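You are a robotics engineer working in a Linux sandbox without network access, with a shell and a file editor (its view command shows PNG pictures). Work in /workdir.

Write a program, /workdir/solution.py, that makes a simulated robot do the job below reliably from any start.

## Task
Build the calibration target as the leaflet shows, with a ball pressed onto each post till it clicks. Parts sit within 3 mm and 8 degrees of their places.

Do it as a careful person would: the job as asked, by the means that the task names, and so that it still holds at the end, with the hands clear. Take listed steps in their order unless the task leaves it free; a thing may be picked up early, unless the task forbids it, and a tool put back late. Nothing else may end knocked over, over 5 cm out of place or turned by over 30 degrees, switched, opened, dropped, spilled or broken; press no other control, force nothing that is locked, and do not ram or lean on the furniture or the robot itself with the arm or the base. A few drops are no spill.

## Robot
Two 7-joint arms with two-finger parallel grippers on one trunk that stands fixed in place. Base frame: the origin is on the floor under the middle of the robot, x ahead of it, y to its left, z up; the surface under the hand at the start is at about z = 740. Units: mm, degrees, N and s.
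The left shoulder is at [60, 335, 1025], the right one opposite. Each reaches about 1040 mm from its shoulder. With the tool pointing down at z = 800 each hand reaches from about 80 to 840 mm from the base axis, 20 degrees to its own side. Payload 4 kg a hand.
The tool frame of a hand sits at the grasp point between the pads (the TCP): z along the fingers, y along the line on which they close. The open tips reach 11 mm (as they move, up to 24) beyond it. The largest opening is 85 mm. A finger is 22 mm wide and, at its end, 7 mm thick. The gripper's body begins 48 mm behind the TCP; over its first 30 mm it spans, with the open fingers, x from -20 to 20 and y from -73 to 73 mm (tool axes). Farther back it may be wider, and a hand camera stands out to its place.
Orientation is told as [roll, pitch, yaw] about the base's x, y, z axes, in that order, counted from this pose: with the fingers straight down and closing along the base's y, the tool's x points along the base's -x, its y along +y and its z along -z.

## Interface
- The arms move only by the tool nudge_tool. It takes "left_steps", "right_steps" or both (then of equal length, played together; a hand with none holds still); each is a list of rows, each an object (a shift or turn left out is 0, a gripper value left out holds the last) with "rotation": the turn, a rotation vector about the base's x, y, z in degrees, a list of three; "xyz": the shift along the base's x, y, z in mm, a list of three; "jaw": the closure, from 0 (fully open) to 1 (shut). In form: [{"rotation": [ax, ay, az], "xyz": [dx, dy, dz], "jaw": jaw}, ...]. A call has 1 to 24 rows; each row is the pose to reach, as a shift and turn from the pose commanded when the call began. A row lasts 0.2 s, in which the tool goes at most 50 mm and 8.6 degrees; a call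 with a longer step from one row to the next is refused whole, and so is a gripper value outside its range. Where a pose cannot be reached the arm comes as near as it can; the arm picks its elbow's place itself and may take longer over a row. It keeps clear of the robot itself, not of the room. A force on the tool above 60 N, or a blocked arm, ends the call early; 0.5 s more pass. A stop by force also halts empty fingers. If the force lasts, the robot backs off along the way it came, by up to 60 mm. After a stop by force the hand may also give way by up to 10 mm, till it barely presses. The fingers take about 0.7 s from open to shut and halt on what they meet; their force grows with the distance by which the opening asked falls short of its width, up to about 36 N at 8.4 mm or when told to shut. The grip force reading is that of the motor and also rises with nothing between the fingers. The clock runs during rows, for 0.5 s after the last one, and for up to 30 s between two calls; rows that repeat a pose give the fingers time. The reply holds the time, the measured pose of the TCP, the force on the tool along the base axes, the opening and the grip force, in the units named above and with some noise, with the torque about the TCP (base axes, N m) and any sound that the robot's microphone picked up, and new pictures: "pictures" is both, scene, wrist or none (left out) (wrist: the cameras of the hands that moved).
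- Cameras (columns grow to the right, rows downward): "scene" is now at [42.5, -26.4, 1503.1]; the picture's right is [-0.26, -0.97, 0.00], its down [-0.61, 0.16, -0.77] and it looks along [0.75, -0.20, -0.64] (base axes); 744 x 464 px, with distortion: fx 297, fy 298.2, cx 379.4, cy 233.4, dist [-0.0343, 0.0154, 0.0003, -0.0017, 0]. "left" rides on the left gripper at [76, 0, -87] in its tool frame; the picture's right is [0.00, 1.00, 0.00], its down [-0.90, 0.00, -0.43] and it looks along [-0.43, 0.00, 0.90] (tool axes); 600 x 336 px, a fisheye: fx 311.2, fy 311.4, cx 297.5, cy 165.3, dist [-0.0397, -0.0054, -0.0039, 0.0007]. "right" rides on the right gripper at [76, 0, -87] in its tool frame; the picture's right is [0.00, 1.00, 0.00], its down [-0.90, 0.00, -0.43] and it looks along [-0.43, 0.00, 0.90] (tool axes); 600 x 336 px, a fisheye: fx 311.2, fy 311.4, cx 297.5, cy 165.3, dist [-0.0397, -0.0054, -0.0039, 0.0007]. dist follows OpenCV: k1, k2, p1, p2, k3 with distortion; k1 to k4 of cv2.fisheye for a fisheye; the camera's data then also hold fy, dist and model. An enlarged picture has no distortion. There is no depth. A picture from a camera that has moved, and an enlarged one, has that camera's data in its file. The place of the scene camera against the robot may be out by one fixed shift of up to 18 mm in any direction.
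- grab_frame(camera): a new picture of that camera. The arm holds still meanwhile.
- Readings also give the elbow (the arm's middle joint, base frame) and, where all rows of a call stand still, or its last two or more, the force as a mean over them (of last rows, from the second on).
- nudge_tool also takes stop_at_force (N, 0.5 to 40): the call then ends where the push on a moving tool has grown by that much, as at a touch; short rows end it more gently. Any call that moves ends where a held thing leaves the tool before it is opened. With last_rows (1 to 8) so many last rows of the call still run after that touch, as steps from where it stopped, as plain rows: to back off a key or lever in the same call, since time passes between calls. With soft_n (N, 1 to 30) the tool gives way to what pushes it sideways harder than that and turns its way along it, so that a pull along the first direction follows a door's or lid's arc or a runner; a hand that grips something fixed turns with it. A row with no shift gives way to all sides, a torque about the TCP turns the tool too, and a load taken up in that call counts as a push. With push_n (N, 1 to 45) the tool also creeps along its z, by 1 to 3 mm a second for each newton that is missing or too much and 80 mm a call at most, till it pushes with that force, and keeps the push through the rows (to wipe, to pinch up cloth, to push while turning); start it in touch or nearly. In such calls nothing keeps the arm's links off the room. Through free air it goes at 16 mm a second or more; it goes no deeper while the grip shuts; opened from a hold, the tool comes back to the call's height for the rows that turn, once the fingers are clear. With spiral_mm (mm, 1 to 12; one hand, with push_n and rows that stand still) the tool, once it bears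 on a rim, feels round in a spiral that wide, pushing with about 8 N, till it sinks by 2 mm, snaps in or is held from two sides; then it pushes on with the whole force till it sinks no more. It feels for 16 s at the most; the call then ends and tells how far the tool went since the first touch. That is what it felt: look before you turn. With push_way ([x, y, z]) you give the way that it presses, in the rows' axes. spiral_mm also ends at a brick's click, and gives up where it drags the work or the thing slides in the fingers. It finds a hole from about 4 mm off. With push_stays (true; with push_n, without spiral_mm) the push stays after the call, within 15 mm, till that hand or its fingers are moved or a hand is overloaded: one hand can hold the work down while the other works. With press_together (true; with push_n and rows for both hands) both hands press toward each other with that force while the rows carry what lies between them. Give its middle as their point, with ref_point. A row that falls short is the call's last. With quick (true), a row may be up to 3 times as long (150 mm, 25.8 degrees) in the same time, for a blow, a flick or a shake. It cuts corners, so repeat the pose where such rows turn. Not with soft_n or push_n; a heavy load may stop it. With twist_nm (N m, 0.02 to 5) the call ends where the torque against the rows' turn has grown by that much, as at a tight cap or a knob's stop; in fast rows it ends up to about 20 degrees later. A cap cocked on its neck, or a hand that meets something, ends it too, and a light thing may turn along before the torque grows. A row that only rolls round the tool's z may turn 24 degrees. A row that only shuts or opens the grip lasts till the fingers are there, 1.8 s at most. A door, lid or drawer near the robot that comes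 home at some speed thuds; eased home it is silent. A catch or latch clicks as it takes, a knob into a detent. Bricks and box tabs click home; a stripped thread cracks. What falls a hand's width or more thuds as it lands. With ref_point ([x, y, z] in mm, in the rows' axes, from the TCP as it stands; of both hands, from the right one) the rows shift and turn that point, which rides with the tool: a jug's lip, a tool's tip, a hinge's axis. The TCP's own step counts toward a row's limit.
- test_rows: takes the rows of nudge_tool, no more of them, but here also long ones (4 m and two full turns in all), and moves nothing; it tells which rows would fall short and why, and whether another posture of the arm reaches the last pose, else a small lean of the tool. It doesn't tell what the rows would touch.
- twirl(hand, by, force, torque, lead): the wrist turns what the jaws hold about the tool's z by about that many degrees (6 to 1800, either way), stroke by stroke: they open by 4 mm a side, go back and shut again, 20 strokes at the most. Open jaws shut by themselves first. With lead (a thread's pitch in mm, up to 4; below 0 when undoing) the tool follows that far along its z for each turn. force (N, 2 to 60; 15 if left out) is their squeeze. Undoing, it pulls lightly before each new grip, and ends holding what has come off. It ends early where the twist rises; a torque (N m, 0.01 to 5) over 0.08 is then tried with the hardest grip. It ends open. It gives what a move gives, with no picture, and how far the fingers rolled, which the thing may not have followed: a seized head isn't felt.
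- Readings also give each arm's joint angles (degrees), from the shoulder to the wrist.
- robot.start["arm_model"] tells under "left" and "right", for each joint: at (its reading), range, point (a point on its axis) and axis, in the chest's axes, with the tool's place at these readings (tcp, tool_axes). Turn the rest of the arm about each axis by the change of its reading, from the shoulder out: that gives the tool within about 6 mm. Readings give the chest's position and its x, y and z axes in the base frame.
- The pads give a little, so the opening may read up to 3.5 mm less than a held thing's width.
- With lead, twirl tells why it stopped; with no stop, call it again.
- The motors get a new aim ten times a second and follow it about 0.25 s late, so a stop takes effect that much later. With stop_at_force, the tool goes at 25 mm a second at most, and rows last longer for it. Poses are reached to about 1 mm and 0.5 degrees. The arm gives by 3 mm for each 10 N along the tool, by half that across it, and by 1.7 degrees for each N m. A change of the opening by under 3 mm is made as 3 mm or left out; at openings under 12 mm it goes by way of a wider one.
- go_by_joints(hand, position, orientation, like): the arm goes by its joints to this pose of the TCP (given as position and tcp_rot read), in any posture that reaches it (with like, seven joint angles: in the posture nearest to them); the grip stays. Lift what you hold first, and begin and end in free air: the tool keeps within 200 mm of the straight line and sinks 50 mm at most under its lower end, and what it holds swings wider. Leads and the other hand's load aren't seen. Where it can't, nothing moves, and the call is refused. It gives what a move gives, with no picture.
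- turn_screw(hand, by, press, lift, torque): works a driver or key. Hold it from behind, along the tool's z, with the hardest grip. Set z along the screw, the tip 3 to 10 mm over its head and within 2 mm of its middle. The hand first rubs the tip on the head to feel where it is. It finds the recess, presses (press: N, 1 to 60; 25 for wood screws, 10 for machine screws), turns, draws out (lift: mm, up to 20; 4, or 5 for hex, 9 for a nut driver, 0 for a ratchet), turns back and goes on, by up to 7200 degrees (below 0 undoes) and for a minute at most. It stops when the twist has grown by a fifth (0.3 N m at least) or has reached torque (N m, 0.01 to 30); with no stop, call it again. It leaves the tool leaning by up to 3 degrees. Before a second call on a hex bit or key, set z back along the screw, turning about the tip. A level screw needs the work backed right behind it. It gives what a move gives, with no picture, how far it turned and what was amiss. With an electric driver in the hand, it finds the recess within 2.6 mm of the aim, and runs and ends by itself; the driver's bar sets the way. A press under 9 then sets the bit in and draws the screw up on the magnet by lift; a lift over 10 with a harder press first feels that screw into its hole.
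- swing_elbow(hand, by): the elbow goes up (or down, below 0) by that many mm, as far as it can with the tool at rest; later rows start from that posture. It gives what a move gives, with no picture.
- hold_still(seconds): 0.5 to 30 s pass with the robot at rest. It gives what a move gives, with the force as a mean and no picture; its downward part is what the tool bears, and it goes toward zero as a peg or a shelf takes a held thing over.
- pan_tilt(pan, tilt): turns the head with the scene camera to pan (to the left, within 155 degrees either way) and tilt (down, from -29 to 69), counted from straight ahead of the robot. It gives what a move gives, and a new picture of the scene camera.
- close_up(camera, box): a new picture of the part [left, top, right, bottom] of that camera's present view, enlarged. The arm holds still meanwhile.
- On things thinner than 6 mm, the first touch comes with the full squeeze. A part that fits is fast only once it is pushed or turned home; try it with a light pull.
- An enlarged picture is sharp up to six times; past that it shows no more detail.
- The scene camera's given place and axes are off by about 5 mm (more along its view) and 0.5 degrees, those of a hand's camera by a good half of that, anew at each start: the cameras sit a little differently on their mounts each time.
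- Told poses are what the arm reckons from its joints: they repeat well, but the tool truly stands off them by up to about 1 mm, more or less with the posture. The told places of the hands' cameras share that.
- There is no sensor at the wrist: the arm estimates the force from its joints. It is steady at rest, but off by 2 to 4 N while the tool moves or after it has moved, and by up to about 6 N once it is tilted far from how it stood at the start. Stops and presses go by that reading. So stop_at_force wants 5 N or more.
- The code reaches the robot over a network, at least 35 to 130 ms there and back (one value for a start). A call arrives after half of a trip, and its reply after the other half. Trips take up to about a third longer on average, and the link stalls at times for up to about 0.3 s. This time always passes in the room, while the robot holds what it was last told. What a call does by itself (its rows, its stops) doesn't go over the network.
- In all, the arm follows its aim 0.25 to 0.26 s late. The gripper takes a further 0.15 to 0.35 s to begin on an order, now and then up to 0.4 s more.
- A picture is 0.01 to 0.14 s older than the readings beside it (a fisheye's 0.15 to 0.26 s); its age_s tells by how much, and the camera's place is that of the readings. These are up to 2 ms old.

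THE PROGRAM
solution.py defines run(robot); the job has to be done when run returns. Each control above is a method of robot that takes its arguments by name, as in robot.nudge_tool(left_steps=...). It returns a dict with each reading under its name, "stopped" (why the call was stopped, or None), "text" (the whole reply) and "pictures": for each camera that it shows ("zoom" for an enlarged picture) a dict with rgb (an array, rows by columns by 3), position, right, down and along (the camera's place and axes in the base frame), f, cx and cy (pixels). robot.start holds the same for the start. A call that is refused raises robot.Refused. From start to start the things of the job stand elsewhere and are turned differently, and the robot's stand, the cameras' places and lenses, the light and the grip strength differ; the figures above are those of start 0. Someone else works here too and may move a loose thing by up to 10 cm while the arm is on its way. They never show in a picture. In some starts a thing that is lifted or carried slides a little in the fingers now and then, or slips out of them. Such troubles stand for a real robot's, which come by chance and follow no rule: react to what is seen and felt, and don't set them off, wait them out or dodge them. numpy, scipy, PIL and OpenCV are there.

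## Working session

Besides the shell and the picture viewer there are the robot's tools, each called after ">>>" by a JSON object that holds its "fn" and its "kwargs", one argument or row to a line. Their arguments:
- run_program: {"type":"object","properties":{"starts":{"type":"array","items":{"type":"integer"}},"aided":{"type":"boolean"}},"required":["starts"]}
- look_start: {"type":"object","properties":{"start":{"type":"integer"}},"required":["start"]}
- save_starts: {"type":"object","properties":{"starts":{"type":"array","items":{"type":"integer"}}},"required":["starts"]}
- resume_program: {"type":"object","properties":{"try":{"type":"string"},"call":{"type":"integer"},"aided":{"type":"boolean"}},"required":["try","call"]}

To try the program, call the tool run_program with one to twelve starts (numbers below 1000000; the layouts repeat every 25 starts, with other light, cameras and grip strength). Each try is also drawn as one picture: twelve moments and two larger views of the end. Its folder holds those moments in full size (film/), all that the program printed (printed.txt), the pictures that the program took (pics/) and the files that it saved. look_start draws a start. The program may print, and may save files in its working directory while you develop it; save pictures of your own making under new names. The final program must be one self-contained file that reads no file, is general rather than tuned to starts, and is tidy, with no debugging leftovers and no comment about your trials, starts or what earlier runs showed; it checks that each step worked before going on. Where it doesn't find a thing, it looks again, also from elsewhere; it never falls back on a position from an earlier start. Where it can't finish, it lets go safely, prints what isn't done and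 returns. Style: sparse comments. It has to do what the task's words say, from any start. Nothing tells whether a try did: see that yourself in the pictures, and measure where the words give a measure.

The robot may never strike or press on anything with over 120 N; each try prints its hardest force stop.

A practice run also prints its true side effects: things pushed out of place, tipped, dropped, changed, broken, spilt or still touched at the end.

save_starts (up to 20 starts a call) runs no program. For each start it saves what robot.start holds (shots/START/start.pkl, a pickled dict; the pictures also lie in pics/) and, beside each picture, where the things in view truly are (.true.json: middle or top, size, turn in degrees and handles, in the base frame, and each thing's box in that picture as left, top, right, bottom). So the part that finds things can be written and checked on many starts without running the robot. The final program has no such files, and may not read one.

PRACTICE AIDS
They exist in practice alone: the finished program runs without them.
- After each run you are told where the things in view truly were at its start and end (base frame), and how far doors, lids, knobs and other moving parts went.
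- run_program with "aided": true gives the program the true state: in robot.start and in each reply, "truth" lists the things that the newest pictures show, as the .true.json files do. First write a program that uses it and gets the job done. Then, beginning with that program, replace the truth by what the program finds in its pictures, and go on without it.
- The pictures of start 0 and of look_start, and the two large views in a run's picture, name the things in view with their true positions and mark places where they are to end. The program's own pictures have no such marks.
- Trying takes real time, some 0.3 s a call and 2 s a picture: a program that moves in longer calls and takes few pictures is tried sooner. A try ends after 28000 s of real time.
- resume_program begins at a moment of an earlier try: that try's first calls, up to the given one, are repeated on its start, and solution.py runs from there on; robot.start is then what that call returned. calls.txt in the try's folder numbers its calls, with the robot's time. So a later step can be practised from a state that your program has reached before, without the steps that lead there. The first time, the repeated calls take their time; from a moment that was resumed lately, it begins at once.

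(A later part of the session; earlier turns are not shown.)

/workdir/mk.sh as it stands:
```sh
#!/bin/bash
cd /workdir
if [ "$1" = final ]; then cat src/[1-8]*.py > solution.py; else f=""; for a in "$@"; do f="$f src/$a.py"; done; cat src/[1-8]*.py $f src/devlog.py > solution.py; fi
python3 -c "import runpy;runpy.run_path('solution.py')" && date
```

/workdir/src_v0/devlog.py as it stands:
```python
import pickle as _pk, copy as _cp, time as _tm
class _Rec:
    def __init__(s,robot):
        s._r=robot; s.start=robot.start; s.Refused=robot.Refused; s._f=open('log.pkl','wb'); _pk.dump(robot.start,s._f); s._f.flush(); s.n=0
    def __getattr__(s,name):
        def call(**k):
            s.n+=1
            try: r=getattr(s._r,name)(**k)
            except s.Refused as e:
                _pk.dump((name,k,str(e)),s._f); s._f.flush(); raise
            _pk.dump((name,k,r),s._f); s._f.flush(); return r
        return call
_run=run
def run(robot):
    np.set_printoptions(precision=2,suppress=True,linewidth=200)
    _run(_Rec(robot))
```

```bash
cd /workdir && cat src/70_bench.py
```

```text
# ---------------------------------------------------------------- keeping track of the bench

SEATS = ("tile", "blue", "green", "yellow", "red", "red ball", "yellow ball", "green ball", "blue ball")


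def part_for(seat):
    return seat.split()[-1]


def seat_poses(seat):
    """The poses on the plate at which a part sits in that seat."""
    if seat == "tile":
        return pose(-Z * POCKET_DEPTH)[None]
    length, _, symmetry, socket = POSTS[seat.split()[0]]
    height, step = (length - PIN_LENGTH + BALL_FLAT, 15) if part_for(seat) == "ball" else (0, symmetry)
    return pose([*socket, height - SOCKET_DEPTH], turn(np.arange(0, 360, step)[:, None] * Z))


def level_fit(view, thing, radius, twist=4.0):
    """Refits a thing at its height and tilt. Gives its pose, the share of edge found and the number of edge points."""
    starts = [thing.T] + level_slides(view, thing.shape, thing.T, radius, 2)
    return best_fit([view], thing.shape, starts, [4, 4, 0.3, 0.01, 0.01, 0.01 if thing.name == "ball" else twist], reaches=(3, 1.5, 0.8, 0.5))


class Bench:
    """What is known of the things on the table, and the looks and moves that keep it up to date."""

    def __init__(self, robot):
        self.link = Link(robot)
        self.arms = [Arm(self.link, name) for name in HANDS]
        self.plate = self.leaflet = self.ground = None
        self.boards, self.loose, self.seated, self.misses = [], [], {}, []
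        self.scene_fix = np.eye(4)

    def supports(self):
        return [self.plate] * bool(self.plate) + self.boards

    def mounted(self):
        return [Thing(part_for(seat), self.plate.T @ T) for seat, T in self.seated.items()]

    def things(self):
        return self.supports() + [self.leaflet] * bool(self.leaflet) + self.mounted() + self.loose

    def relief(self, *without):
        return Relief([thing for thing in self.things() if thing not in without], self.ground)

    def wanted(self, name):
        """How many of these parts have to lie loose."""
        held = sum(arm.part.name == name for arm in self.arms if arm.part)
        return sum(part_for(seat) == name and seat not in self.seated for seat in SEATS) - held

    def go(self, arm, goal, level=CEILING):
        """Moves one hand through free air, with the other one out of its way."""
        for other in self.arms:
            if other is not arm and goal is not arm.rest:
                self.park(other)
        for attempt in range(3):
            if arm.is_at(goal):
                return
            if attempt == 2:
                self.regain(arm)
            way = route(arm, goal, self.relief(), level, 20.0 if arm.part else 40.0)
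            if arm.follow(way):
                raise Trouble(f"the {arm.name} hand was stopped on its way")
            arm.settle()
            note("go", arm.name, attempt, len(way), arm.is_at(goal), (arm.posture(arm.pose)[1] - arm.reading("elbow")[2]).round())
            arm.raise_elbow()
        if not arm.is_at(goal):
            raise Trouble(f"the {arm.name} hand cannot get there")

    def regain(self, arm):
        """Takes an arm out of an awkward posture."""
        high = arm.drawn_in(shifted(arm.pose, Z * max(arm.rest[2, 3] - arm.pose[2, 3], 0)), 250)
        arm.follow(route(arm, high, self.relief(), CEILING, 20.0))
        arm.jump(arm.rest)

    def park(self, arm):
        self.go(arm, arm.rest)

    def scene(self, pan=0.0, down=51.0):
        """The head's view, with the hands out of it."""
        for arm in self.arms:
            self.park(arm)
        if np.abs(np.subtract(self.link.readings["head pan, tilt"], [pan, down])).max() > 0.5:
            self.link("pan_tilt", pan=pan, tilt=down)
        lens, tiles = self.link.robot.start["pictures"]["scene"], []
        for side in itertools.product((-1, 1), repeat=2):
            middle = [lens["cx"], lens["cy"]] + lens["f"] * np.multiply(side, [0.375, 0.22])
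            half = lens["f"] * np.array([0.385, 0.24])
            box = np.clip(np.r_[middle - half, middle + half], 0, lens["rgb"].shape[1::-1] * 2)
            tiles.append(self.link("close_up", camera="scene", box=box.tolist())["pictures"]["zoom"])
        view = mosaic(tiles, told_pose(tiles[0]) @ self.scene_fix)
        view.rgb *= balance(view, self.relief())
        return view

    def screened(self, view, subject):
        """The view, knowing which things may hide the subject."""
        things = [thing for thing in self.things() if thing not in self.loose or subject not in self.supports()]
        things = [thing for thing in things if np.linalg.norm(thing.middle - subject.middle) > 3 and thing not in self.boards]
        view.screens += [(solid, thing.T) for thing in things for solid in thing.shape.cover]
        view.screens += [(solid, arm.pose @ arm.grip) for arm in self.arms if arm.part and arm.part is not subject for solid in arm.part.shape.cover]
        return view

    def look(self, arm, thing, margin):
        return self.screened(arm.look(thing.box(margin)), thing)

    def overview(self, point, radius, arms=None):
        """Goes to see a piece of the table from above. Gives the arm and its view."""
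        relief = self.relief()
        options = [(arm, *viewpoints(arm, point, 1.9 * radius, [(0, 22)], relief)) for arm in arms or self.arms]
        arm, T, _, _ = min(options, key=lambda option: option[3].min(initial=np.inf))
        if not len(T):
            raise Trouble("no hand can look there")
        self.go(arm, T[0])
        return arm, arm.look(point + at_height(disc(radius, 8), 0))

    def prepare(self):
        """Calibrates the cameras and measures the things that lie under the parts."""
        view = self.scene()
        self.leaflet = find_leaflet(view)[1]
        self.leaflet.doubt = 30.0
        for arm in self.arms:
            self.calibrate(arm)
        self.find_plate(view)
        self.find_boards(view)
        T, share = register(view, self.supports())
        note("register", round(share, 2), T[:3, 3] - view.eye)
        self.scene_fix = inv(view.T) @ T
        view.T = T
        share, self.leaflet = find_leaflet(view)
        note("leaflet", round(share, 2), show(self.leaflet.T))
        return view

    def calibrate(self, arm):
        arm.set_opening(FULL_OPENING)
        results = []
        for x, y, yaw in ((380, 220, 90), (380, 360, 110), (420, 120, 60), (340, 420, 20)):
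            self.go(arm, pose([x, y * arm.side, CEILING + 60], turn(Z * yaw * arm.side) @ DOWN))
            results.append(arm.calibrate())
            note("calibrate", arm.name, round(results[-1][0], 2), results[-1][1][:3, 3])
            if results[-1][0] > 0.7:
                break
        arm.mount = max(results, key=lambda result: result[0])[1]
        gains = balance(arm.look(place(arm.pose, corners([-50, -70, 150], [70, 70, 150]))), self.relief())
        arm.gains = gains / gains.mean()
        note("gains", arm.gains)

    def find_plate(self, scene):
        for rough in plate_places(scene):
            _, view = self.overview(rough[:3, 3], 150)
            share, plate = fixture(view, "plate", turned(rough, (-3, 3, 177, 183)), 45)
            note("plate", round(share, 2), show(plate.T))
            if share > 0.4:
                self.plate = plate
                return
        raise Trouble("the plate is not to be seen")

    def find_boards(self, scene):
        self.boards = []
        for rough in board_places(scene):
            names = [name for name in BOARDS if name not in [board.name for board in self.boards]]
            if names and np.linalg.norm(rough[:2, 3] - self.plate.T[:2, 3]) > 130:
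                _, view = self.overview(rough[:3, 3], 175)
                fits = [fixture(view, name, turned(rough, range(0, 360, 90)), 45) for name in names]
                share, board = max(fits, key=lambda found: found[0])
                note("board", [round(f[0], 2) for f in fits], board.name, show(board.T))
                self.boards += [board] * int(share > 0.4)

    def survey(self, view=None):
        """Brings all up to date from the head's view."""
        view = view or self.scene()
        self.loose = []
        if not self.stays(view, self.plate):
            self.find_plate(view)
        if not all([self.stays(view, board) for board in self.boards]):
            self.find_boards(view)
        if not self.stays(view, self.leaflet):
            self.leaflet = find_leaflet(view)[1]
        for seat, thing in zip(list(self.seated), self.mounted()):
            note("seated", seat, round(presence(view, thing), 2))
            if presence(view, thing) < 0.25:
                del self.seated[seat]
        self.ground = hull_of(view, self.spot(view))

    def stays(self, scene, thing):
        scene.screens = []
        T, share, _ = fit([self.screened(scene, thing)], thing.shape, thing.T, [3, 3, 0.01, 0.002, 0.002, 1], reaches=(3, 2, 1))
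        scene.screens = []
        note("stays", thing.name, round(share, 2), (T[:3, 3] - thing.T[:3, 3]).round(1))
        return share > 0.35 and np.abs(place(T, thing.shape.points) - place(thing.T, thing.shape.points)).max() < 6

    def spot(self, view):
        """Adds the loose parts that the view shows. Gives the mask of foreign things."""
        def cover(things, mask):
            for thing in things:
                view.silhouette(thing.shape.cover, thing.T, mask)
            return mask

        taken = cover([self.leaflet] + self.mounted() + self.loose, np.zeros(view.rgb.shape[:2], np.uint8))
        strange = foreign(view, cover(self.supports(), taken.copy()))
        level = view.on_level(np.stack(np.meshgrid(*map(np.arange, taken.shape[::-1])), -1), TABLE + 25)
        taken |= strange | (np.abs(level[..., 0] - 640) > 400) | (np.abs(level[..., 1]) > 800)
        for solid, T in view.screens:
            view.silhouette([solid], T, taken)
        supports = Relief(self.supports())
        for name in ("tile", *POSTS, "ball"):
            missing = self.wanted(name) - sum(thing.name == name for thing in self.loose)
            if missing > 0:
                free = 1 - spread(taken, 1)
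                found = find_post(view, name, free, supports) if name in POSTS else FINDERS[name](view, free, supports)
                found = [(score - 0.12 * self.missed(thing), score, thing) for score, thing in found
                         if free[cover([thing], np.zeros_like(free)) > 0].sum() > 0.4 * cover([thing], np.zeros_like(free)).sum()]
                found.sort(key=lambda item: -item[0])
                note("spot", name, [(round(score, 2), thing.middle.round().tolist(), round(tilt(thing.T))) for _, score, thing in found[:missing + 1]])
                new = [thing for _, score, thing in found if score > {"tile": 0.4, "ball": 0.3}.get(name, 0.2)][:missing]
                self.loose += new
                cover(new, taken)
        return strange

    def missed(self, thing):
        return sum(name == thing.name and np.linalg.norm(middle - thing.middle) < 20 for name, middle in self.misses)

    def search(self, name):
        """The loose parts of that name. If none is known, it looks from elsewhere."""
        heads = [(35.0, 45.0), (-35.0, 45.0)]
        spots = [np.array([x, y, TABLE]) for y in (0, 280, -280, 560, -560) for x in (740, 450)]
        while not any(thing.name == name for thing in self.loose):
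            if heads:
                self.spot(self.scene(*heads.pop(0)))
            elif spots:
                _, view = self.overview(spots.pop(0), 190)
                view.rgb *= balance(view, self.relief())
                self.spot(view)
            else:
                raise Trouble(f"no {name} part is to be found")
        return [thing for thing in self.loose if thing.name == name]

    def inspect(self, part):
        """Measures a loose part from two sides."""
        relief = self.relief()
        arm, _, stations = min(((arm, *two_viewpoints(arm, part.middle, relief)) for arm in self.arms), key=lambda option: option[1])
        if not len(stations):
            raise Trouble(f"no hand can look at the {part.name} part")
        views, radius = [], np.linalg.norm(part.shape.points - part.shape.middle, axis=1).max() + 16
        for T in sorted(stations, key=lambda T: np.linalg.norm(T[:3, 3] - arm.pose[:3, 3])):
            self.go(arm, T)
            across = swing(Z, place(T, arm.mount[:3, 3]) - part.middle)[:, :2]
            views.append(self.screened(arm.look(part.middle + disc(radius, 8) @ across.T), part))
        if part.name == "ball":
            T, share = fit_ball(views, part.middle)
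        elif part.name == "tile":
            starts = [part.T] + [T for view in views for T in level_slides(view, part.shape, part.T, 8, 1)]
            T, share, _ = best_fit(views, part.shape, starts, [4, 4, 4, 8, 8, 8])
        else:
            T, share = fit_post(views, [colour_share(part.name, view.rgb) for view in views], part.name, part.middle, None, 22)
        note("inspect", part.name, arm.name, round(share, 2), show(T), "was", show(part.T))
        if share < 0.3:
            raise Trouble(f"the {part.name} part is not where it seemed")
        part.T, part.doubt = rested(part.shape, T), 0.0
```

```bash
cd /workdir && cat src/80_job.py
```

```text
# ---------------------------------------------------------------- the job

class Builder:
    def __init__(self, bench):
        self.bench, self.link = bench, bench.link

    def build(self):
        bench, tries = self.bench, dict.fromkeys(SEATS, 0)
        view = bench.prepare()
        while True:
            bench.survey(view)
            view = None
            seat = next((seat for seat in SEATS if seat not in bench.seated), None)
            if seat is None:
                return
            tries[seat] += 1
            if tries[seat] > 12:
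                raise Trouble(f"too many tries at the {seat} part")
            note("====", seat, tries[seat])
            try:
                self.advance(seat)
            except Trouble as trouble:
                print(f"Trying again: {trouble}.")
                note("TROUBLE", trouble)
                self.free_hands()

    def advance(self, seat):
        """Seats a part, or first puts it or its neighbour where it can be done."""
        bench = self.bench
        parts = bench.search(part_for(seat))
        part = min(parts, key=lambda part: self.trouble_with(part, seat))
        bench.misses.append((part.name, part.middle))
        bench.inspect(part)
        goals = bench.plate.T @ seat_poses(seat)
        if part.name != "ball" and any(sits_at(part, goal) for goal in goals):
            bench.seated[seat] = inv(bench.plate.T) @ next(goal for goal in goals if sits_at(part, goal))
            return
        plan = self.plan(part, goals, 0.0, 35) if tilt(part.T) < 35 else None
        if plan:
            self.pick(part, plan)
            self.insert(plan.arm, seat, inv(bench.plate.T) @ plan.goal)
            return
        neighbours = sorted(bench.loose, key=lambda other: np.linalg.norm(other.middle - part.middle))
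        for other in neighbours:
            if other is part or (self.plan_aside(part, other) and self.plan_aside(other)):
                if other is not part:
                    bench.inspect(other)
                plan = self.plan_aside(other)
                if plan:
                    self.pick(other, plan)
                    self.set_down(plan.arm, plan.goal)
                    return
        raise Trouble(f"the {part.name} part cannot be gripped where it lies")

    def trouble_with(self, part, seat):
        plan = self.plan(part, self.bench.plate.T @ seat_poses(seat), 0.0, 35)
        return (plan.cost if plan else 20) + 5 * self.bench.missed(part)

    def plan(self, part, goals, costs, most_lean, *without):
        bench = self.bench
        options = free_grasps(part, bench.relief(*without), bench.arms)
        return best_plan(part.name, options, goals, costs, bench.relief(part, *without), most_lean)

    def plan_aside(self, part, *without):
        return self.plan(part, *resting_places(part, self.bench.relief(part), part.middle), 62, *without)

    def replan(self, arm, goals, costs, most_lean):
        """The best of these goals for the part in the hand."""
        plan = best_plan(arm.part.name, [(arm, inv(arm.grip)[None], np.zeros(1))], goals, costs, self.bench.relief(), most_lean)
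        if not plan:
            raise Trouble(f"the {arm.part.name} part cannot be put there in this grip")
        return plan.goal

    def follow_part(self, arm, part):
        """Checks that a part is still there, and corrects its pose."""
        T, share, count = level_fit(self.bench.look(arm, part, 12), part, 5)
        note("follow", part.name, round(share, 2), count, (T[:3, 3] - part.T[:3, 3]).round(1), round(heading(T) - heading(part.T), 1))
        if count > 40:
            if share < 0.25:
                raise Trouble(f"the {part.name} part has been moved")
            part.T = T

    def lower(self, arm, goal):
        if arm.feel(goal, 10.0, 10):
            raise Trouble(f"the {arm.name} hand met something on its way down")

    def pick(self, part, plan):
        bench, arm, width = self.bench, plan.arm, width_of(part.name)
        note("pick", part.name, arm.name, round(plan.cost, 1), att(part.T @ plan.grasp), att(plan.goal @ plan.grasp), "hold", hold(part.name, plan.grasp).round(1), "goal", show(plan.goal))
        bench.go(arm, aloft(part.T @ plan.grasp, np.vstack(hand_skin(round(width + 2 * GAP)))))
        self.follow_part(arm, part)
        arm.set_opening(width + 2 * GAP)
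        arm.move(shifted(part.T @ plan.grasp, Z * (arm.pose[2, 3] - (part.T @ plan.grasp)[2, 3])))
        self.lower(arm, shifted(part.T @ plan.grasp, Z * 22))
        self.follow_part(arm, part)
        arm.move(shifted(part.T @ plan.grasp, Z * 20))
        self.lower(arm, part.T @ plan.grasp)
        arm.set_opening(0)
        arm.settle()
        note("shut", arm.opening, arm.reading("gripper_force"), arm.reading("wrist_force"))
        if abs(arm.opening - width + 0.5) > 2.5:
            arm.set_opening(min(max(width, arm.opening) + 2 * GAP, FULL_OPENING))
            raise Trouble(f"the fingers did not close well on the {part.name} part")
        arm.part, arm.grip = part, gripped(part, inv(arm.pose) @ part.T)
        bench.loose.remove(part)
        arm.rise(20)

    def check_grip(self, arm):
        """Measures how the part sits in the fingers."""
        arm.settle()
        part, axes = arm.part, arm.pose[:3, :3]
        part.T = arm.pose @ arm.grip
        views = [self.bench.look(arm, part, 10)]
        free = 0.01 if part.name == "ball" else 1.0
        T, share, _ = fit(views, part.shape, part.T, [0.8, 0.2, 0.15, 0.1 * free, 0.4 * free, 2 * free], reaches=(1.5, 0.8, 0.5), axes=axes)
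        pinch = pose(Z * (tip_depth(arm.opening) - 7))
        starts = [shifted(arm.pose @ pinch @ pose(R=turn(Y * a)) @ inv(pinch) @ arm.grip, -Z * d)
                  for a in ((0,) if part.name == "ball" else (0, -8, 8)) for d in (0, 4, 8)]
        slid, slid_share, _ = best_fit(views, part.shape, starts, [4, 0.2, 4, 0.1 * free, 8 * free, 5 * free], axes=axes)
        note("grip", part.name, round(share, 2), rel(arm, T), round(slid_share, 2), rel(arm, slid))
        part.T = slid if slid_share > share + (0.2 if part.name == "ball" else 0.07) else T
        arm.grip = inv(arm.pose) @ part.T

    def carry(self, arm, goal, level):
        """Takes the held part to hang over the goal, above that level."""
        G = goal @ inv(arm.grip)
        points = np.vstack([*hand_skin(round(arm.opening)), place(arm.grip, arm.part.shape.points)])
        self.bench.go(arm, shifted(G, Z * max(level - place(G, points)[:, 2].min(), 25)), TABLE + 30)
        self.check_grip(arm)

    def follow_plate(self, arm):
        """Corrects the plate's pose. Tells whether it is still there."""
        plate = self.bench.plate
        T, share, count = level_fit(self.bench.look(arm, plate, 3), plate, 6, 2.0)
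        note("plate", round(share, 2), count, (T[:3, 3] - plate.T[:3, 3]).round(1), round(heading(T) - heading(plate.T), 1))
        if share > 0.25:
            plate.T = T
        return share > 0.25

    def aim(self, arm, seat, sitting):
        """The held part's goal, as seen from close by."""
        bench = self.bench
        if not self.follow_plate(arm):
            raise Trouble("the plate is not where it was")
        goal = bench.plate.T @ sitting
        if part_for(seat) == "ball":
            name = seat.split()[0]
            post = Thing(name, bench.plate.T @ bench.seated[name])
            T, share, count = fit([bench.look(arm, post, 6)], post.shape, post.T, [0.7, 0.7, 0.2, 0.1, 0.1, 2], reaches=(2, 1, 0.5))
            note("post", round(share, 2), count, (T[:3, 3] - post.T[:3, 3]).round(1))
            goal = shifted(goal, (T[:3, 3] - post.T[:3, 3]) * [1, 1, 0])
        return goal

    def insert(self, arm, seat, sitting):
        bench, name = self.bench, arm.part.name
        entry = {"tile": POCKET_DEPTH, "ball": PIN_LENGTH}.get(name, SOCKET_DEPTH)
        for _ in range(2):
            self.carry(arm, bench.plate.T @ sitting, max(thing.top for thing in [bench.plate] + bench.mounted()) + 20)
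            if self.follow_plate(arm):
                break
            bench.find_plate(bench.scene())
            sitting = inv(bench.plate.T) @ self.replan(arm, bench.plate.T @ seat_poses(seat), 0.0, 40)
        else:
            raise Trouble("the plate is not to be seen")
        for _ in range(3):
            G = bench.plate.T @ sitting @ inv(arm.grip)
            arm.move(shifted(G, Z * max(arm.pose[2, 3] - G[2, 3], entry + 14)), step=12.0)
            self.lower(arm, shifted(G, Z * (entry + 14)))
            self.check_grip(arm)
            goal = self.aim(arm, seat, sitting)
            if self.push_home(arm, goal, entry):
                break
            arm.rise(entry + 14)
        else:
            raise Trouble(f"the {name} part does not go in")
        part = self.release(arm)
        if name == "ball" and "snap" not in self.link.heard:
            self.press_on(arm, goal)
        part.T = goal
        self.clear(arm)
        T, share, _ = fit([bench.look(arm, part, 12)], part.shape, goal, [3, 3, 0.5] + [0.01 if name == "ball" else 3] * 3, reaches=(3, 1.5, 0.8, 0.5))
        note("verify", round(share, 2), show(inv(goal) @ T))
        if share < 0.25 or not sits_at(Thing(name, T), goal):
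            raise Trouble(f"the {name} part does not sit well")
        bench.seated[seat] = sitting

    def push_home(self, arm, goal, entry):
        """Lowers the held part into its seat and presses it. Tells whether it went in."""
        def stuck():
            note("   left", ((arm.pose @ arm.grip)[:3, 3] - goal[:3, 3]).round(1), arm.reading("wrist_force"), self.link.heard.split())
            return (arm.pose @ arm.grip)[2, 3] - goal[2, 3] > entry / 2

        G = goal @ inv(arm.grip)
        arm.move(shifted(G, Z * (entry + 5)), step=12.0)
        self.link.heard = ""
        arm.feel(shifted(G, -Z * 5), 3.0, 8)
        arm.press(11, 8)
        if stuck():
            arm.press(11, spiral_mm=3)
        if stuck():
            return False
        self.check_grip(arm)
        return not stuck()

    def press_on(self, arm, ball):
        """Presses a ball with the shut fingertips till it clicks."""
        R = arm.pose[:3, :3]
        toe = np.array([np.clip(-50 * R[2, 0], -5, 5), 0, tip_depth(0) - 6])
        touch = pose(ball[:3, 3] + Z * (BALL_RADIUS + 6) - R @ toe, R)
        arm.rise(touch[2, 3] + 10 - arm.pose[2, 3])
        arm.set_opening(0)
        arm.move(shifted(touch, Z * 6), step=12.0)
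        arm.feel(shifted(touch, -Z * 6), 3.0, 8)
        note("touch", (arm.pose[:3, 3] - touch[:3, 3]).round(1), arm.opening)
        for force in (24, 32, 42):
            if "snap" not in self.link.heard:
                arm.press(force)
                note("press_on", force, (arm.pose[:3, 3] - touch[:3, 3]).round(1), arm.reading("wrist_force"), self.link.heard.split())
        if "snap" not in self.link.heard:
            print("A ball gave no click, though it was pressed hard.")

    def set_down(self, arm, goal):
        self.carry(arm, goal, TABLE + 45)
        G = goal @ inv(arm.grip)
        arm.move(shifted(G, Z * (arm.pose[2, 3] - G[2, 3])), step=12.0)
        self.lower(arm, shifted(G, Z * 12))
        self.check_grip(arm)
        G = goal @ inv(arm.grip)
        arm.move(shifted(G, Z * 8), step=12.0)
        arm.feel(shifted(G, -Z * 4), 2.0, 6)
        note("set down", (arm.pose[:3, 3] - G[:3, 3]).round(1), arm.reading("wrist_force"))
        part = self.release(arm)
        part.T = goal
        self.bench.loose.append(part)
        self.clear(arm)

    def release(self, arm):
        part, arm.part = arm.part, None
        arm.set_opening(width_of(part.name) + 2 * GAP)
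        return part

    def clear(self, arm):
        """Lifts an empty hand straight out, and opens it."""
        lowest = place(arm.pose, np.vstack(hand_skin(round(arm.opening))))[:, 2].min()
        if lowest < CEILING:
            arm.move(arm.drawn_in(shifted(arm.pose, Z * (CEILING + 5 - lowest)), 0), step=15.0)
        arm.set_opening(FULL_OPENING)

    def free_hands(self):
        for arm in self.bench.arms:
            try:
                if arm.part:
                    arm.rise(25)
                    arm.part.T = arm.pose @ arm.grip
                    self.set_down(arm, self.replan(arm, *resting_places(arm.part, self.bench.relief(), arm.part.middle), 62))
            except Trouble as trouble:
                note("TROUBLE freeing", trouble)
                if arm.part:
                    arm.feel(shifted(arm.pose, Z * (TABLE - arm.pose[2, 3])), 5.0, 7)
                    self.release(arm)
            self.clear(arm)


def run(robot):
    bench = Bench(robot)
    builder = Builder(bench)
    try:
        builder.build()
    except Trouble as trouble:
        print(f"Stopped: {trouble}.")
        builder.free_hands()
        for arm in bench.arms:
            bench.park(arm)
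    missing = [seat for seat in SEATS if seat not in bench.seated]
    print("Not done: " + ", ".join(missing) + "." if missing else "The calibration target is built.")
```

```bash
cd /workdir && ./mk.sh && cat src/devlog.py && cat dbg.py
```

```text
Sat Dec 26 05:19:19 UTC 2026


import pickle as _pk, time as _tm
_N=[0,None,_tm.time()]
def show(T): return f"{T[:3,3].round(1)} yaw {heading(T):.1f} tilt {tilt(T):.1f}"
def att(T): return f"{lean_of(T):.0f}/{lean_and_yaw(T[:3,:3])[1]:.0f}"
def rel(arm,T):
    a=arm.pose; g=inv(a)@T; m=arm.part.shape.middle
    return f"{(place(g,m)-place(arm.grip,m)).round(1)}{turn_of(g[:3,:3]@arm.grip[:3,:3].T).round(1)}"
def note(*a):
    s=' '.join(map(str,(_N[0],*a))).replace('np.float64','').replace('np.float32','')
    if _N[1]: _N[1].write(s+'\n'); _N[1].flush()
    else: print(s)
class _Rec:
    def __init__(s,robot):
        s._r=robot; s.start=robot.start; s.Refused=robot.Refused; s._f=open('log.pkl','wb'); _pk.dump(robot.start,s._f); s._f.flush()
    def __getattr__(s,name):
        def call(**k):
            _N[0]+=1
            try: r=getattr(s._r,name)(**k)
            except s.Refused as e:
                _pk.dump((name,k,str(e)),s._f); s._f.flush(); raise
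            q=dict(r)
            if q.get('pictures'): q['pictures']={c:{a:b for a,b in p.items() if a!='rgb'} for c,p in r['pictures'].items()}
            _pk.dump((name,k,q),s._f); s._f.flush(); return r
        return call
_run=run
def run(robot):
    np.set_printoptions(precision=2,suppress=True,linewidth=200,legacy='1.25')
    _N[1]=open('notes.txt','w')
    _run(_Rec(robot))
    note('real',round(_tm.time()-_N[2]),'cpu',round(_tm.process_time()))
import pickle,numpy as np,cv2,glob,sys,json,os,time
for f in sorted(glob.glob('/workdir/src/[1-8]*.py'))+['/workdir/src/devlog.py']: exec(compile(open(f).read(),f,'exec'))
np.set_printoptions(precision=2,suppress=True,linewidth=200,legacy='1.25')
told=told_pose
def overlay(view,shape,T,img=None,k=1):
    if img is None: img=cv2.resize(np.clip(view.rgb*1.1,0,255).astype(np.uint8),None,fx=k,fy=k,interpolation=cv2.INTER_CUBIC)
    m=Marks(view,shape,T,0.8)
    if m.count:
        miss,v=m.match(T,max(.45,1.3/m.scale))
        for p,w in zip(m.pixels,v):
            cv2.circle(img,tuple(np.round(((p+.5)*k-.5)*8).astype(int)),10,(0,255,0) if w>.5 else (255,0,255),-1,cv2.LINE_AA,3)
    return img
def sheet(ims,cols,out='/workdir/pics/m.png',size=None,labels=None):
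    ims=[np.clip(i,0,255).astype(np.uint8) for i in ims]
    if size: ims=[cv2.resize(i,(size,int(size*i.shape[0]/i.shape[1])),interpolation=cv2.INTER_AREA) for i in ims]
    h=max(i.shape[0] for i in ims); w=max(i.shape[1] for i in ims); rows=-(-len(ims)//cols)
    W=np.zeros((h*rows,w*cols,3),np.uint8)
    for k,i in enumerate(ims):
        i=np.ascontiguousarray(i)
        if labels: cv2.putText(i,str(labels[k]),(3,14),0,.45,(255,255,0),1)
        W[k//cols*h:k//cols*h+i.shape[0],k%cols*w:k%cols*w+i.shape[1]]=i
    cv2.imwrite(out,W[...,::-1])
def rundir(d): return sorted(glob.glob(f'/workdir/runs/{d}'))[-1]
def load(d):
    f=open(rundir(d)+'/log.pkl','rb'); out=[]
    try:
        while True: out.append(pickle.load(f))
    except EOFError: pass
    return out[0],out[1:]
@functools.cache
def picmap(d):
    ns=[n for n,c in enumerate(load(d)[1],1) if not isinstance(c[2],str) and c[2].get('pictures')]
    fs=sorted([f for f in glob.glob(rundir(d)+'/pics/*.png') if not os.path.basename(f).startswith('000')],key=lambda f:int(os.path.basename(f).split('_')[0]))
    if len(ns)!=len(fs): print('picture count differs',len(ns),len(fs))
    return dict(zip(ns,fs))
def pic(d,n,cam='zoom'): return cv2.imread(picmap(d)[n])[...,::-1].copy()
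def tcp(r,h): return pose(r[h+'_position'],Rotation.from_euler('xyz',r[h+'_tcp_rot'],degrees=True).as_matrix()@DOWN)
def true_things(s):
    th={}
    for c in ['scene','left','right']:
        for t in json.load(open(f'/workdir/shots/{s%25}/pics/000_{c}.true.json'))['things']: th[(t['name'],tuple(t['centre']))]=t
    return list(th.values())
class End(BaseException): pass
class Replay:
    """Serves a run's recorded replies in order."""
    class Refused(Exception): pass
    def __init__(s,d,upto=1e9): s.d=d; s.start,s.calls=load(d); s.upto=upto; _N[0]=0
    def __getattr__(s,name):
        def call(**k):
            if _N[0]>=min(s.upto,len(s.calls)): raise End()
            nm,kk,r=s.calls[_N[0]]; _N[0]+=1
            if nm!=name: print('DIVERGED at',_N[0],nm,name); raise End()
            if isinstance(r,str): raise s.Refused(r)
            for c,p in (r.get('pictures') or {}).items(): p['rgb']=pic(s.d,_N[0],c)
            return r
        return call
def replay(d,upto=1e9):
    b=Bench(Replay(d,upto))
    try: Builder(b).build()
    except End: pass
    return b
def pics(d,ns,cols=4,size=450): sheet([pic(d,n) for n in ns],cols,size=size,labels=ns)
```

>>> {"fn": "run_program", "kwargs": {
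  "starts": [1,2,10,13,19,0]
}}

```text
start 1: the program ran to its end; ended at 1155 s after 545 calls; force stops 0; side effects: none; picture: runs/012_start1/film.png
truly, at the start (base frame, mm): socket plate middle [617.0, 55.0, 751.0], turned -72.0 degrees; red post middle [600.0, 393.0, 770.0], turned -78.0 degrees; yellow post middle [787.0, 472.0, 748.0], turned 104.0 degrees; green post middle [593.0, 174.0, 754.0], turned -153.0 degrees; blue post middle [714.0, 315.0, 794.0], turned -78.0 degrees; chequered tile middle [767.0, -273.0, 758.0], turned 152.0 degrees; white gauge ball middle [494.0, -112.0, 753.0], turned 152.0 degrees; white gauge ball middle [778.0, 6.0, 753.0], turned 5.0 degrees; white gauge ball middle [608.0, -306.0, 762.0], turned -159.0 degrees; white gauge ball middle [589.0, -230.0, 762.0], turned 113.0 degrees; ball board middle [676.0, -224.0, 747.0], turned -87.0 degrees; post board middle [654.0, 354.0, 748.0], turned -78.0 degrees
truly, at the end (base frame, mm): socket plate middle [617.0, 55.0, 751.0], turned -72.0 degrees; red post middle [600.0, 393.0, 770.0], turned -78.0 degrees; yellow post middle [440.0, 390.0, 748.0], turned -77.0 degrees; green post middle [633.0, 122.0, 787.0], turned -71.0 degrees; blue post middle [671.0, 8.0, 795.0], turned -21.0 degrees; chequered tile middle [617.0, 55.0, 765.0], turned -72.0 degrees; white gauge ball middle [494.0, -112.0, 753.0], turned 152.0 degrees; white gauge ball middle [778.0, 6.0, 753.0], turned 5.0 degrees; white gauge ball middle [608.0, -306.0, 762.0], turned -159.0 degrees; white gauge ball middle [589.0, -230.0, 762.0], turned 113.0 degrees; green hose plug middle [406.0, 742.0, 756.0], turned 0.0 degrees; red hose plug middle [447.0, 742.0, 756.0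], turned 0.0 degrees
Trying again: the right hand cannot get there.
Trying again: the right hand cannot get there.
Trying again: the right hand cannot get there.
Trying again: the right hand cannot get there.
Trying again: the right hand cannot get there.
Trying again: the right hand cannot get there.
Trying again: the right hand cannot get there.
Trying again: the right hand cannot get there.
Trying again: the right hand cannot get there.
Trying again: the right hand cannot get there.
Trying again: the right hand cannot get there.
Stopped: too many tries at the yellow part.
Not done: yellow, red, red ball, yellow ball, green ball, blue ball.

start 2: the program ran to its end; ended at 887 s after 603 calls; force stops 0; side effects: none; picture: runs/012_start2/film.png
truly, at the start (base frame, mm): socket plate middle [622.0, -58.0, 751.0], turned -90.0 degrees; red post middle [577.0, 285.0, 770.0], turned -95.0 degrees; yellow post middle [723.0, 4.0, 769.0], turned 11.0 degrees; green post middle [633.0, 272.0, 786.0], turned -69.0 degrees; blue post middle [662.0, 176.0, 794.0], turned -95.0 degrees; chequered tile middle [499.0, -364.0, 755.0], turned -166.0 degrees; white gauge ball middle [586.0, -163.0, 753.0], turned -140.0 degrees; white gauge ball middle [728.0, -341.0, 762.0], turned 9.0 degrees; white gauge ball middle [526.0, -132.0, 753.0], turned -78.0 degrees; white gauge ball middle [724.0, -240.0, 762.0], turned -36.0 degrees; ball board middle [622.0, -326.0, 747.0], turned -91.0 degrees; post board middle [617.0, 231.0, 748.0], turned -95.0 degrees
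truly, at the end (base frame, mm): socket plate middle [622.0, -58.0, 751.0], turned -90.0 degrees; red post middle [586.0, 4.0, 771.0], turned 90.0 degrees; yellow post middle [585.0, -120.0, 779.0], turned 30.0 degrees; green post middle [659.0, 0.0, 787.0], turned -90.0 degrees; blue post middle [657.0, -121.0, 795.0], turned -144.0 degrees; chequered tile middle [622.0, -58.0, 765.0], turned -90.0 degrees; white gauge ball middle [657.0, -121.0, 845.0], turned 31.0 degrees; white gauge ball middle [585.0, -120.0, 813.0], turned 143.0 degrees; white gauge ball middle [586.0, 4.0, 797.0], turned 41.0 degrees; white gauge ball middle [659.0, 4.0, 829.0], turned 129.0 degrees; green hose plug middle [356.0, 642.0, 756.0], turned 0.0 degrees; red hose plug middle [397.0, 642.0, 756.0], turned 0.0 degrees; hose board middle [330.0, 870.0, 744.0], turned -90.0 degrees
The calibration target is built.

start 10: the program ran to its end; ended at 990 s after 635 calls; force stops 0; side effects: none; picture: runs/012_start10/film.png
truly, at the start (base frame, mm): socket plate middle [662.0, 131.0, 751.0], turned -95.0 degrees; red post middle [611.0, 422.0, 770.0], turned -97.0 degrees; yellow post middle [775.0, 205.0, 769.0], turned -156.0 degrees; green post middle [718.0, 355.0, 786.0], turned 25.0 degrees; blue post middle [693.0, 311.0, 794.0], turned -97.0 degrees; chequered tile middle [583.0, -223.0, 758.0], turned 176.0 degrees; white gauge ball middle [740.0, -26.0, 753.0], turned 48.0 degrees; white gauge ball middle [760.0, -309.0, 762.0], turned 84.0 degrees; white gauge ball middle [653.0, -8.0, 753.0], turned 63.0 degrees; white gauge ball middle [644.0, -36.0, 753.0], turned 58.0 degrees; ball board middle [680.0, -203.0, 747.0], turned -89.0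 degrees; post board middle [649.0, 367.0, 748.0], turned -97.0 degrees
truly, at the end (base frame, mm): socket plate middle [662.0, 131.0, 751.0], turned -95.0 degrees; red post middle [632.0, 196.0, 771.0], turned -5.0 degrees; yellow post middle [621.0, 73.0, 779.0], turned -155.0 degrees; green post middle [703.0, 187.0, 787.0], turned -95.0 degrees; blue post middle [692.0, 66.0, 795.0], turned -125.0 degrees; chequered tile middle [662.0, 132.0, 765.0], turned -95.0 degrees; white gauge ball middle [692.0, 66.0, 845.0], turned 42.0 degrees; white gauge ball middle [621.0, 73.0, 813.0], turned 125.0 degrees; white gauge ball middle [632.0, 196.0, 797.0], turned 41.0 degrees; white gauge ball middle [703.0, 190.0, 829.0], turned 176.0 degrees; green hose plug middle [406.0, 792.0, 756.0], turned 0.0 degrees; red hose plug middle [447.0, 792.0, 756.0], turned 0.0 degrees
Trying again: go_by_joints was refused: it found no way there; nothing moved.
The calibration target is built.

start 13: the program ran to its end; ended at 743 s after 465 calls; force stops 0; side effects: none; picture: runs/012_start13/film.png
truly, at the start (base frame, mm): socket plate middle [623.0, 117.0, 751.0], turned -102.0 degrees; red post middle [550.0, 437.0, 770.0], turned -76.0 degrees; yellow post middle [469.0, 313.0, 748.0], turned 102.0 degrees; green post middle [652.0, 570.0, 745.0], turned 17.0 degrees; blue post middle [666.0, 363.0, 794.0], turned -76.0 degrees; chequered tile middle [608.0, -220.0, 758.0], turned 26.0 degrees; white gauge ball middle [468.0, 111.0, 753.0], turned -77.0 degrees; white gauge ball middle [742.0, -296.0, 753.0], turned -5.0 degrees; white gauge ball middle [542.0, -163.0, 762.0], turned 116.0 degrees; white gauge ball middle [800.0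, -171.0, 753.0], turned 168.0 degrees; ball board middle [646.0, -151.0, 747.0], turned -92.0 degrees; post board middle [606.0, 400.0, 748.0], turned -76.0 degrees
truly, at the end (base frame, mm): socket plate middle [623.0, 117.0, 751.0], turned -102.0 degrees; red post middle [550.0, 437.0, 770.0], turned -76.0 degrees; yellow post middle [469.0, 313.0, 748.0], turned 102.0 degrees; green post middle [448.0, -13.0, 745.0], turned 109.0 degrees; blue post middle [645.0, 49.0, 795.0], turned 117.0 degrees; chequered tile middle [624.0, 117.0, 765.0], turned -102.0 degrees; white gauge ball middle [468.0, 111.0, 753.0], turned -77.0 degrees; white gauge ball middle [742.0, -296.0, 753.0], turned -5.0 degrees; white gauge ball middle [542.0, -163.0, 762.0], turned 116.0 degrees; white gauge ball middle [800.0, -171.0, 753.0], turned 168.0 degrees; green hose plug middle [356.0, 792.0, 756.0], turned 0.0 degrees; red hose plug middle [397.0, 792.0, 756.0], turned 0.0 degrees
Trying again: the green part slipped out of the left hand.
Trying again: the green part slipped out of the left hand.
Trying again: the green part cannot be gripped where it lies.
Trying again: the green part cannot be gripped where it lies.
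Trying again: the green part cannot be gripped where it lies.
Trying again: the green part cannot be gripped where it lies.
Trying again: the green part slipped out of the left hand.
Stopped: too many tries at the green part.
Not done: green, yellow, red, red ball, yellow ball, green ball, blue ball.

start 19: the program ran to its end; ended at 316 s after 204 calls; force stops 0; side effects: none; picture: runs/012_start19/film.png
truly, at the start (base frame, mm): socket plate middle [650.0, 12.0, 751.0], turned -93.0 degrees; red post middle [607.0, 321.0, 770.0], turned -84.0 degrees; yellow post middle [938.0, 293.0, 769.0], turned 125.0 degrees; green post middle [671.0, 373.0, 786.0], turned -40.0 degrees; blue post middle [712.0, 232.0, 794.0], turned -84.0 degrees; chequered tile middle [617.0, -394.0, 758.0], turned -8.0 degrees; white gauge ball middle [704.0, -352.0, 762.0], turned 29.0 degrees; white gauge ball middle [542.0, -9.0, 753.0], turned -6.0 degrees; white gauge ball middle [506.0, 50.0, 753.0], turned 43.0 degrees; white gauge ball middle [760.0, -352.0, 762.0], turned 80.0 degrees; ball board middle [653.0, -291.0, 747.0], turned -77.0 degrees; post board middle [657.0, 276.0, 748.0], turned -84.0 degrees
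truly, at the end (base frame, mm): socket plate middle [650.0, 12.0, 751.0], turned -93.0 degrees; red post middle [607.0, 321.0, 770.0], turned -84.0 degrees; yellow post middle [439.0, 300.0, 769.0], turned 43.0 degrees; green post middle [693.0, 74.0, 787.0], turned 27.0 degrees; blue post middle [683.0, -52.0, 795.0], turned -154.0 degrees; chequered tile middle [650.0, 12.0, 765.0], turned -93.0 degrees; white gauge ball middle [704.0, -352.0, 762.0], turned 29.0 degrees; white gauge ball middle [542.0, -9.0, 753.0], turned -6.0 degrees; white gauge ball middle [506.0, 50.0, 753.0], turned 43.0 degrees; white gauge ball middle [760.0, -352.0, 762.0], turned 80.0 degrees; green hose plug middle [406.0, 692.0, 756.0], turned 0.0 degrees; red hose plug middle [447.0, 692.0, 756.0], turned 0.0 degrees
Trying again: the yellow part slipped out of the left hand.
Stopped: the left hand was stopped.
Not done: yellow, red, red ball, yellow ball, green ball, blue ball.

start 0: the program ran to its end; ended at 110 s after 60 calls; force stops 0; side effects: none; picture: runs/012_start0/film.png
truly, at the start (base frame, mm): socket plate middle [624.0, 38.0, 751.0], turned -103.0 degrees; red post middle [623.0, 315.0, 770.0], turned -90.0 degrees; yellow post middle [779.0, -48.0, 769.0], turned 176.0 degrees; green post middle [818.0, 264.0, 777.0], turned 60.0 degrees; blue post middle [718.0, 215.0, 794.0], turned -90.0 degrees; chequered tile middle [679.0, -368.0, 758.0], turned -35.0 degrees; white gauge ball middle [506.0, -106.0, 753.0], turned 27.0 degrees; white gauge ball middle [605.0, -478.0, 753.0], turned -14.0 degrees; white gauge ball middle [541.0, -302.0, 762.0], turned -118.0 degrees; white gauge ball middle [622.0, -115.0, 753.0], turned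 -110.0 degrees; post board middle [668.0, 265.0, 748.0], turned -90.0 degrees; ball board middle [629.0, -283.0, 747.0], turned -93.0 degrees
truly, at the end (base frame, mm): socket plate middle [624.0, 38.0, 751.0], turned -103.0 degrees; red post middle [623.0, 315.0, 770.0], turned -90.0 degrees; yellow post middle [779.0, -48.0, 769.0], turned 176.0 degrees; green post middle [818.0, 264.0, 777.0], turned 60.0 degrees; blue post middle [718.0, 215.0, 794.0], turned -90.0 degrees; chequered tile middle [684.0, -368.0, 758.0], turned -6.0 degrees; white gauge ball middle [506.0, -106.0, 753.0], turned 27.0 degrees; white gauge ball middle [605.0, -478.0, 753.0], turned -14.0 degrees; white gauge ball middle [541.0, -302.0, 762.0], turned -118.0 degrees; white gauge ball middle [622.0, -115.0, 753.0], turned -110.0 degrees; green hose plug middle [406.0, 692.0, 756.0], turned 0.0 degrees; red hose plug middle [447.0, 692.0, 756.0], turned 0.0 degrees
Trying again: the tile part slipped out of the right hand.
Stopped: the right hand was stopped.
Not done: tile, blue, green, yellow, red, red ball, yellow ball, green ball, blue ball.
```

```bash
cd /workdir; for s in 0 19; do echo "== $s"; grep -v " go \|stays\|seated" runs/012_start$s/notes.txt | tail -n 22 | cut -c1-220; done; cat c.py; python3 c.py 012_start0 52 60
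```

```text
== 0
14 gains [0.93 0.98 1.09]
20 calibrate right 0.92 [ 71.95  -2.04 -81.34]
21 gains [0.95 0.98 1.07]
24 plate 0.58 [625.7  38.3 762. ] yaw -102.8 tilt 0.0
27 board [0.49, 0.62] ball board [ 629.8 -285.5  740. ] yaw -93.4 tilt 0.0
33 board [0.49] post board [669.2 268.8 740. ] yaw -89.8 tilt 0.0
33 register 0.62 [-9.04 -7.72 14.09]
33 leaflet 0.51 [831.8   9.1 740. ] yaw -91.7 tilt 0.0
33 spot tile [(0.86, [682.0, -371.0, 758.0], 0), (0.16, [514.0, -283.0, 756.0], 15)]
33 spot blue [(0.63, [720.0, 218.0, 794.0], 0)]
33 spot green [(0.63, [818.0, 264.0, 777.0], 0)]
33 spot yellow [(0.63, [781.0, -47.0, 769.0], 0)]
33 spot red [(0.4, [625.0, 319.0, 770.0], 0)]
33 spot ball [(0.85, [543.0, -304.0, 761.0], 0), (0.76, [508.0, -106.0, 752.0], 0), (0.74, [624.0, -115.0, 752.0], 0), (0.68, [608.0, -482.0, 752.0], 0), (0.23, [557.0, -24.0, 774.0], 0)]
33 ==== tile 1
42 inspect tile right 0.95 [ 678.5 -368.8  748.7] yaw -34.9 tilt 0.4 was [ 682.  -370.6  749. ] yaw -34.8 tilt 0.5
42 pick tile right 1.1 0/-125 0/167 hold 6.8 goal [625.7  38.3 756. ] yaw -102.8 tilt 0.0
45 follow tile 0.98 197 [ 1.  -0.7  0. ] -0.0
50 follow tile 0.95 197 [-0.   0.3 -0. ] -0.0
54 shut 43.9 35.3 [-1.   0.8 -0.6]
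55 TROUBLE the tile part slipped out of the right hand
60 real 114 cpu 16
== 19
143 follow green 0.67 357 [-0.2  0.2 -0.1] -0.1
147 shut 13.9 36.9 [1.5 1.1 4.4]
151 grip green 0.48 [1.1 0.1 0. ][-0.   0.2 -0.3] 0.59 [0.2 0.1 2.1][-0.   0.1 -0.6]
152 plate 0.75 224 [-0.2 -0.  -0.1] 0.1
156 grip green 0.56 [ 0. -0. -0.][-0.   0.   0.1] 0.57 [ 0.5 -0.  -0.7][-0.  -0.2  0.1]
157 plate 0.65 147 [-0.2 -0.   0.1] 0.0
160    left [ 0.  -0.1 -1.7] [-3.3  0.7 10.1] []
160    left [ 0.  -0.1 -1.7] [-3.3  0.7 10.1] []
162 grip green 0.59 [-0. -0. -0.][ 0.  -0.1 -0.1] 0.6 [ 0.5 -0.  -0.8][ 0.  -0.4 -0.4]
162    left [-0.1 -0.1 -1.7] [-3.2  0.6  9.8] []
168 verify 0.8 [-0.2  0.6  0. ] yaw -0.2 tilt 0.5
174 spot yellow [(0.48, [940.0, 292.0, 769.0], 0)]
174 spot red [(0.36, [607.0, 320.0, 770.0], 0)]
174 spot ball [(0.69, [706.0, -352.0, 761.0], 0), (0.67, [507.0, 51.0, 752.0], 0), (0.65, [544.0, -8.0, 752.0], 0), (0.58, [762.0, -352.0, 761.0], 0), (0.12, [554.0, 231.0, 761.0], 0)]
174 ==== yellow 1
181 inspect yellow left 0.72 [936.8 292.9 739.4] yaw 5.1 tilt 0.0 was [940.  292.3 740. ] yaw 5.3 tilt 0.1
181 pick yellow left 6.2 38/-25 38/-105 hold 9.0 goal [440. 300. 740.] yaw -75.0 tilt 0.0
185 follow yellow 0.82 318 [ 0.7 -0.4  0. ] 0.1
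190 follow yellow 0.7 323 [ 0.2  0.3 -0.2] -0.1
194 shut 13.9 37.7 [0.6 0.5 1.7]
198 TROUBLE the yellow part slipped out of the left hand
204 real 317 cpu 31
exec(open('dbg.py').read())
st,calls=load(sys.argv[1]); a,b=int(sys.argv[2]),int(sys.argv[3])
for n,(name,k,r) in enumerate(calls,1):
    if not a<=n<=b: continue
    if isinstance(r,str): print(n,name,'REFUSED',r); continue
    h='left' if 'left_steps' in k or k.get('hand')=='left' else 'right'
    rows=k.get(h+'_steps')
    extra=[l for l in r['text'].split('\n') if not l.startswith(('time','left_','right_','chest','head','picture'))]
    if name in('close_up','grab_frame'): print(n,name,k['camera']); continue
    print(n,name,h[0] if rows else '',(len(rows),np.round(rows[-1].get('xyz',[0]),1),np.round(rows[-1].get('rotation',[0]),1)) if rows else '',{a:b for a,b in k.items() if 'steps' not in a},r.get('time'),r.get(h+'_position'),r.get(h+'_tcp_rot'),r.get(h+'_wrist_force'),r.get(h+'_gripper_width'),[e[:200] for e in extra])
52 nudge_tool r (2, array([ -0. ,  -0.6, -19.8]), array([ 0.1, -0.3, -0.4])) {'stop_at_force': 10} 97.5 [679.1, -369.6, 779.6] [0.0, 0.5, -125.0] [-1.1, 0.8, -0.6] 59.3 ["right joints allow a turn about the tool's z of: [260.0, -150.0]"]
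53 nudge_tool r (1, array([0]), array([0])) {} 99.1 [679.2, -369.7, 779.7] [0.0, 0.5, -125.0] [-1.1, 0.8, -0.6] 43.9 ["right joints allow a turn about the tool's z of: [260.0, -150.0]"]
54 hold_still   {'seconds': 0.5} 100.2 [679.2, -369.7, 779.7] [0.0, 0.5, -125.0] [-1.0, 0.8, -0.6] 43.9 []
55 nudge_tool r (2, array([ 0.,  0., 20.]), array([ 0., -0., -0.])) {} 101.4 [678.6, -369.2, 798.9] [0.0, 0.5, -125.0] [-0.2, 1.5, -0.9] 29.6 ["right joints allow a turn about the tool's z of: [260.0, -150.0]", 'stopped in row 2 (right hand): the held thing left the tool; the commanded pose is now the measured one']
56 nudge_tool r (7, array([  0. ,   0. , 100.8]), array([ 0., -0., -0.])) {} 102.0 [678.8, -369.7, 803.2] [0.1, 0.6, -125.0] [-1.1, 1.3, -0.9] 0.0 ["right joints allow a turn about the tool's z of: [260.0, -150.0]", 'stopped in row 1 (right hand): the held thing left the tool; the commanded pose is now the measured one']
57 nudge_tool r (7, array([ 0. ,  0. , 96.3]), array([ 0., -0.,  0.])) {} 103.9 [679.0, -369.7, 900.1] [0.1, 0.6, -125.0] [-1.0, 1.2, -2.3] 0.0 ["right joints allow a turn about the tool's z of: [250.0, -140.0]"]
58 nudge_tool r (1, array([0]), array([0])) {} 105.5 [679.1, -369.7, 899.8] [0.1, 0.6, -125.0] [-1.0, 1.3, -2.3] 85.3 ["right joints allow a turn about the tool's z of: [250.0, -140.0]"]
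59 nudge_tool r (13, array([-379.1, -190.3,  160.2]), array([-0.6,  0.2, 50. ])) {} 108.8 [299.4, -559.3, 1059.9] [0.2, -0.1, -75.1] [0.2, 1.3, -1.4] 85.3 ["right joints allow a turn about the tool's z of: [320.0, -100.0]"]
60 hold_still   {'seconds': 0.5} 109.8 [299.9, -559.4, 1059.4] [0.0, 0.0, -75.3] [-0.3, 0.9, 0.0] 85.3 []
```

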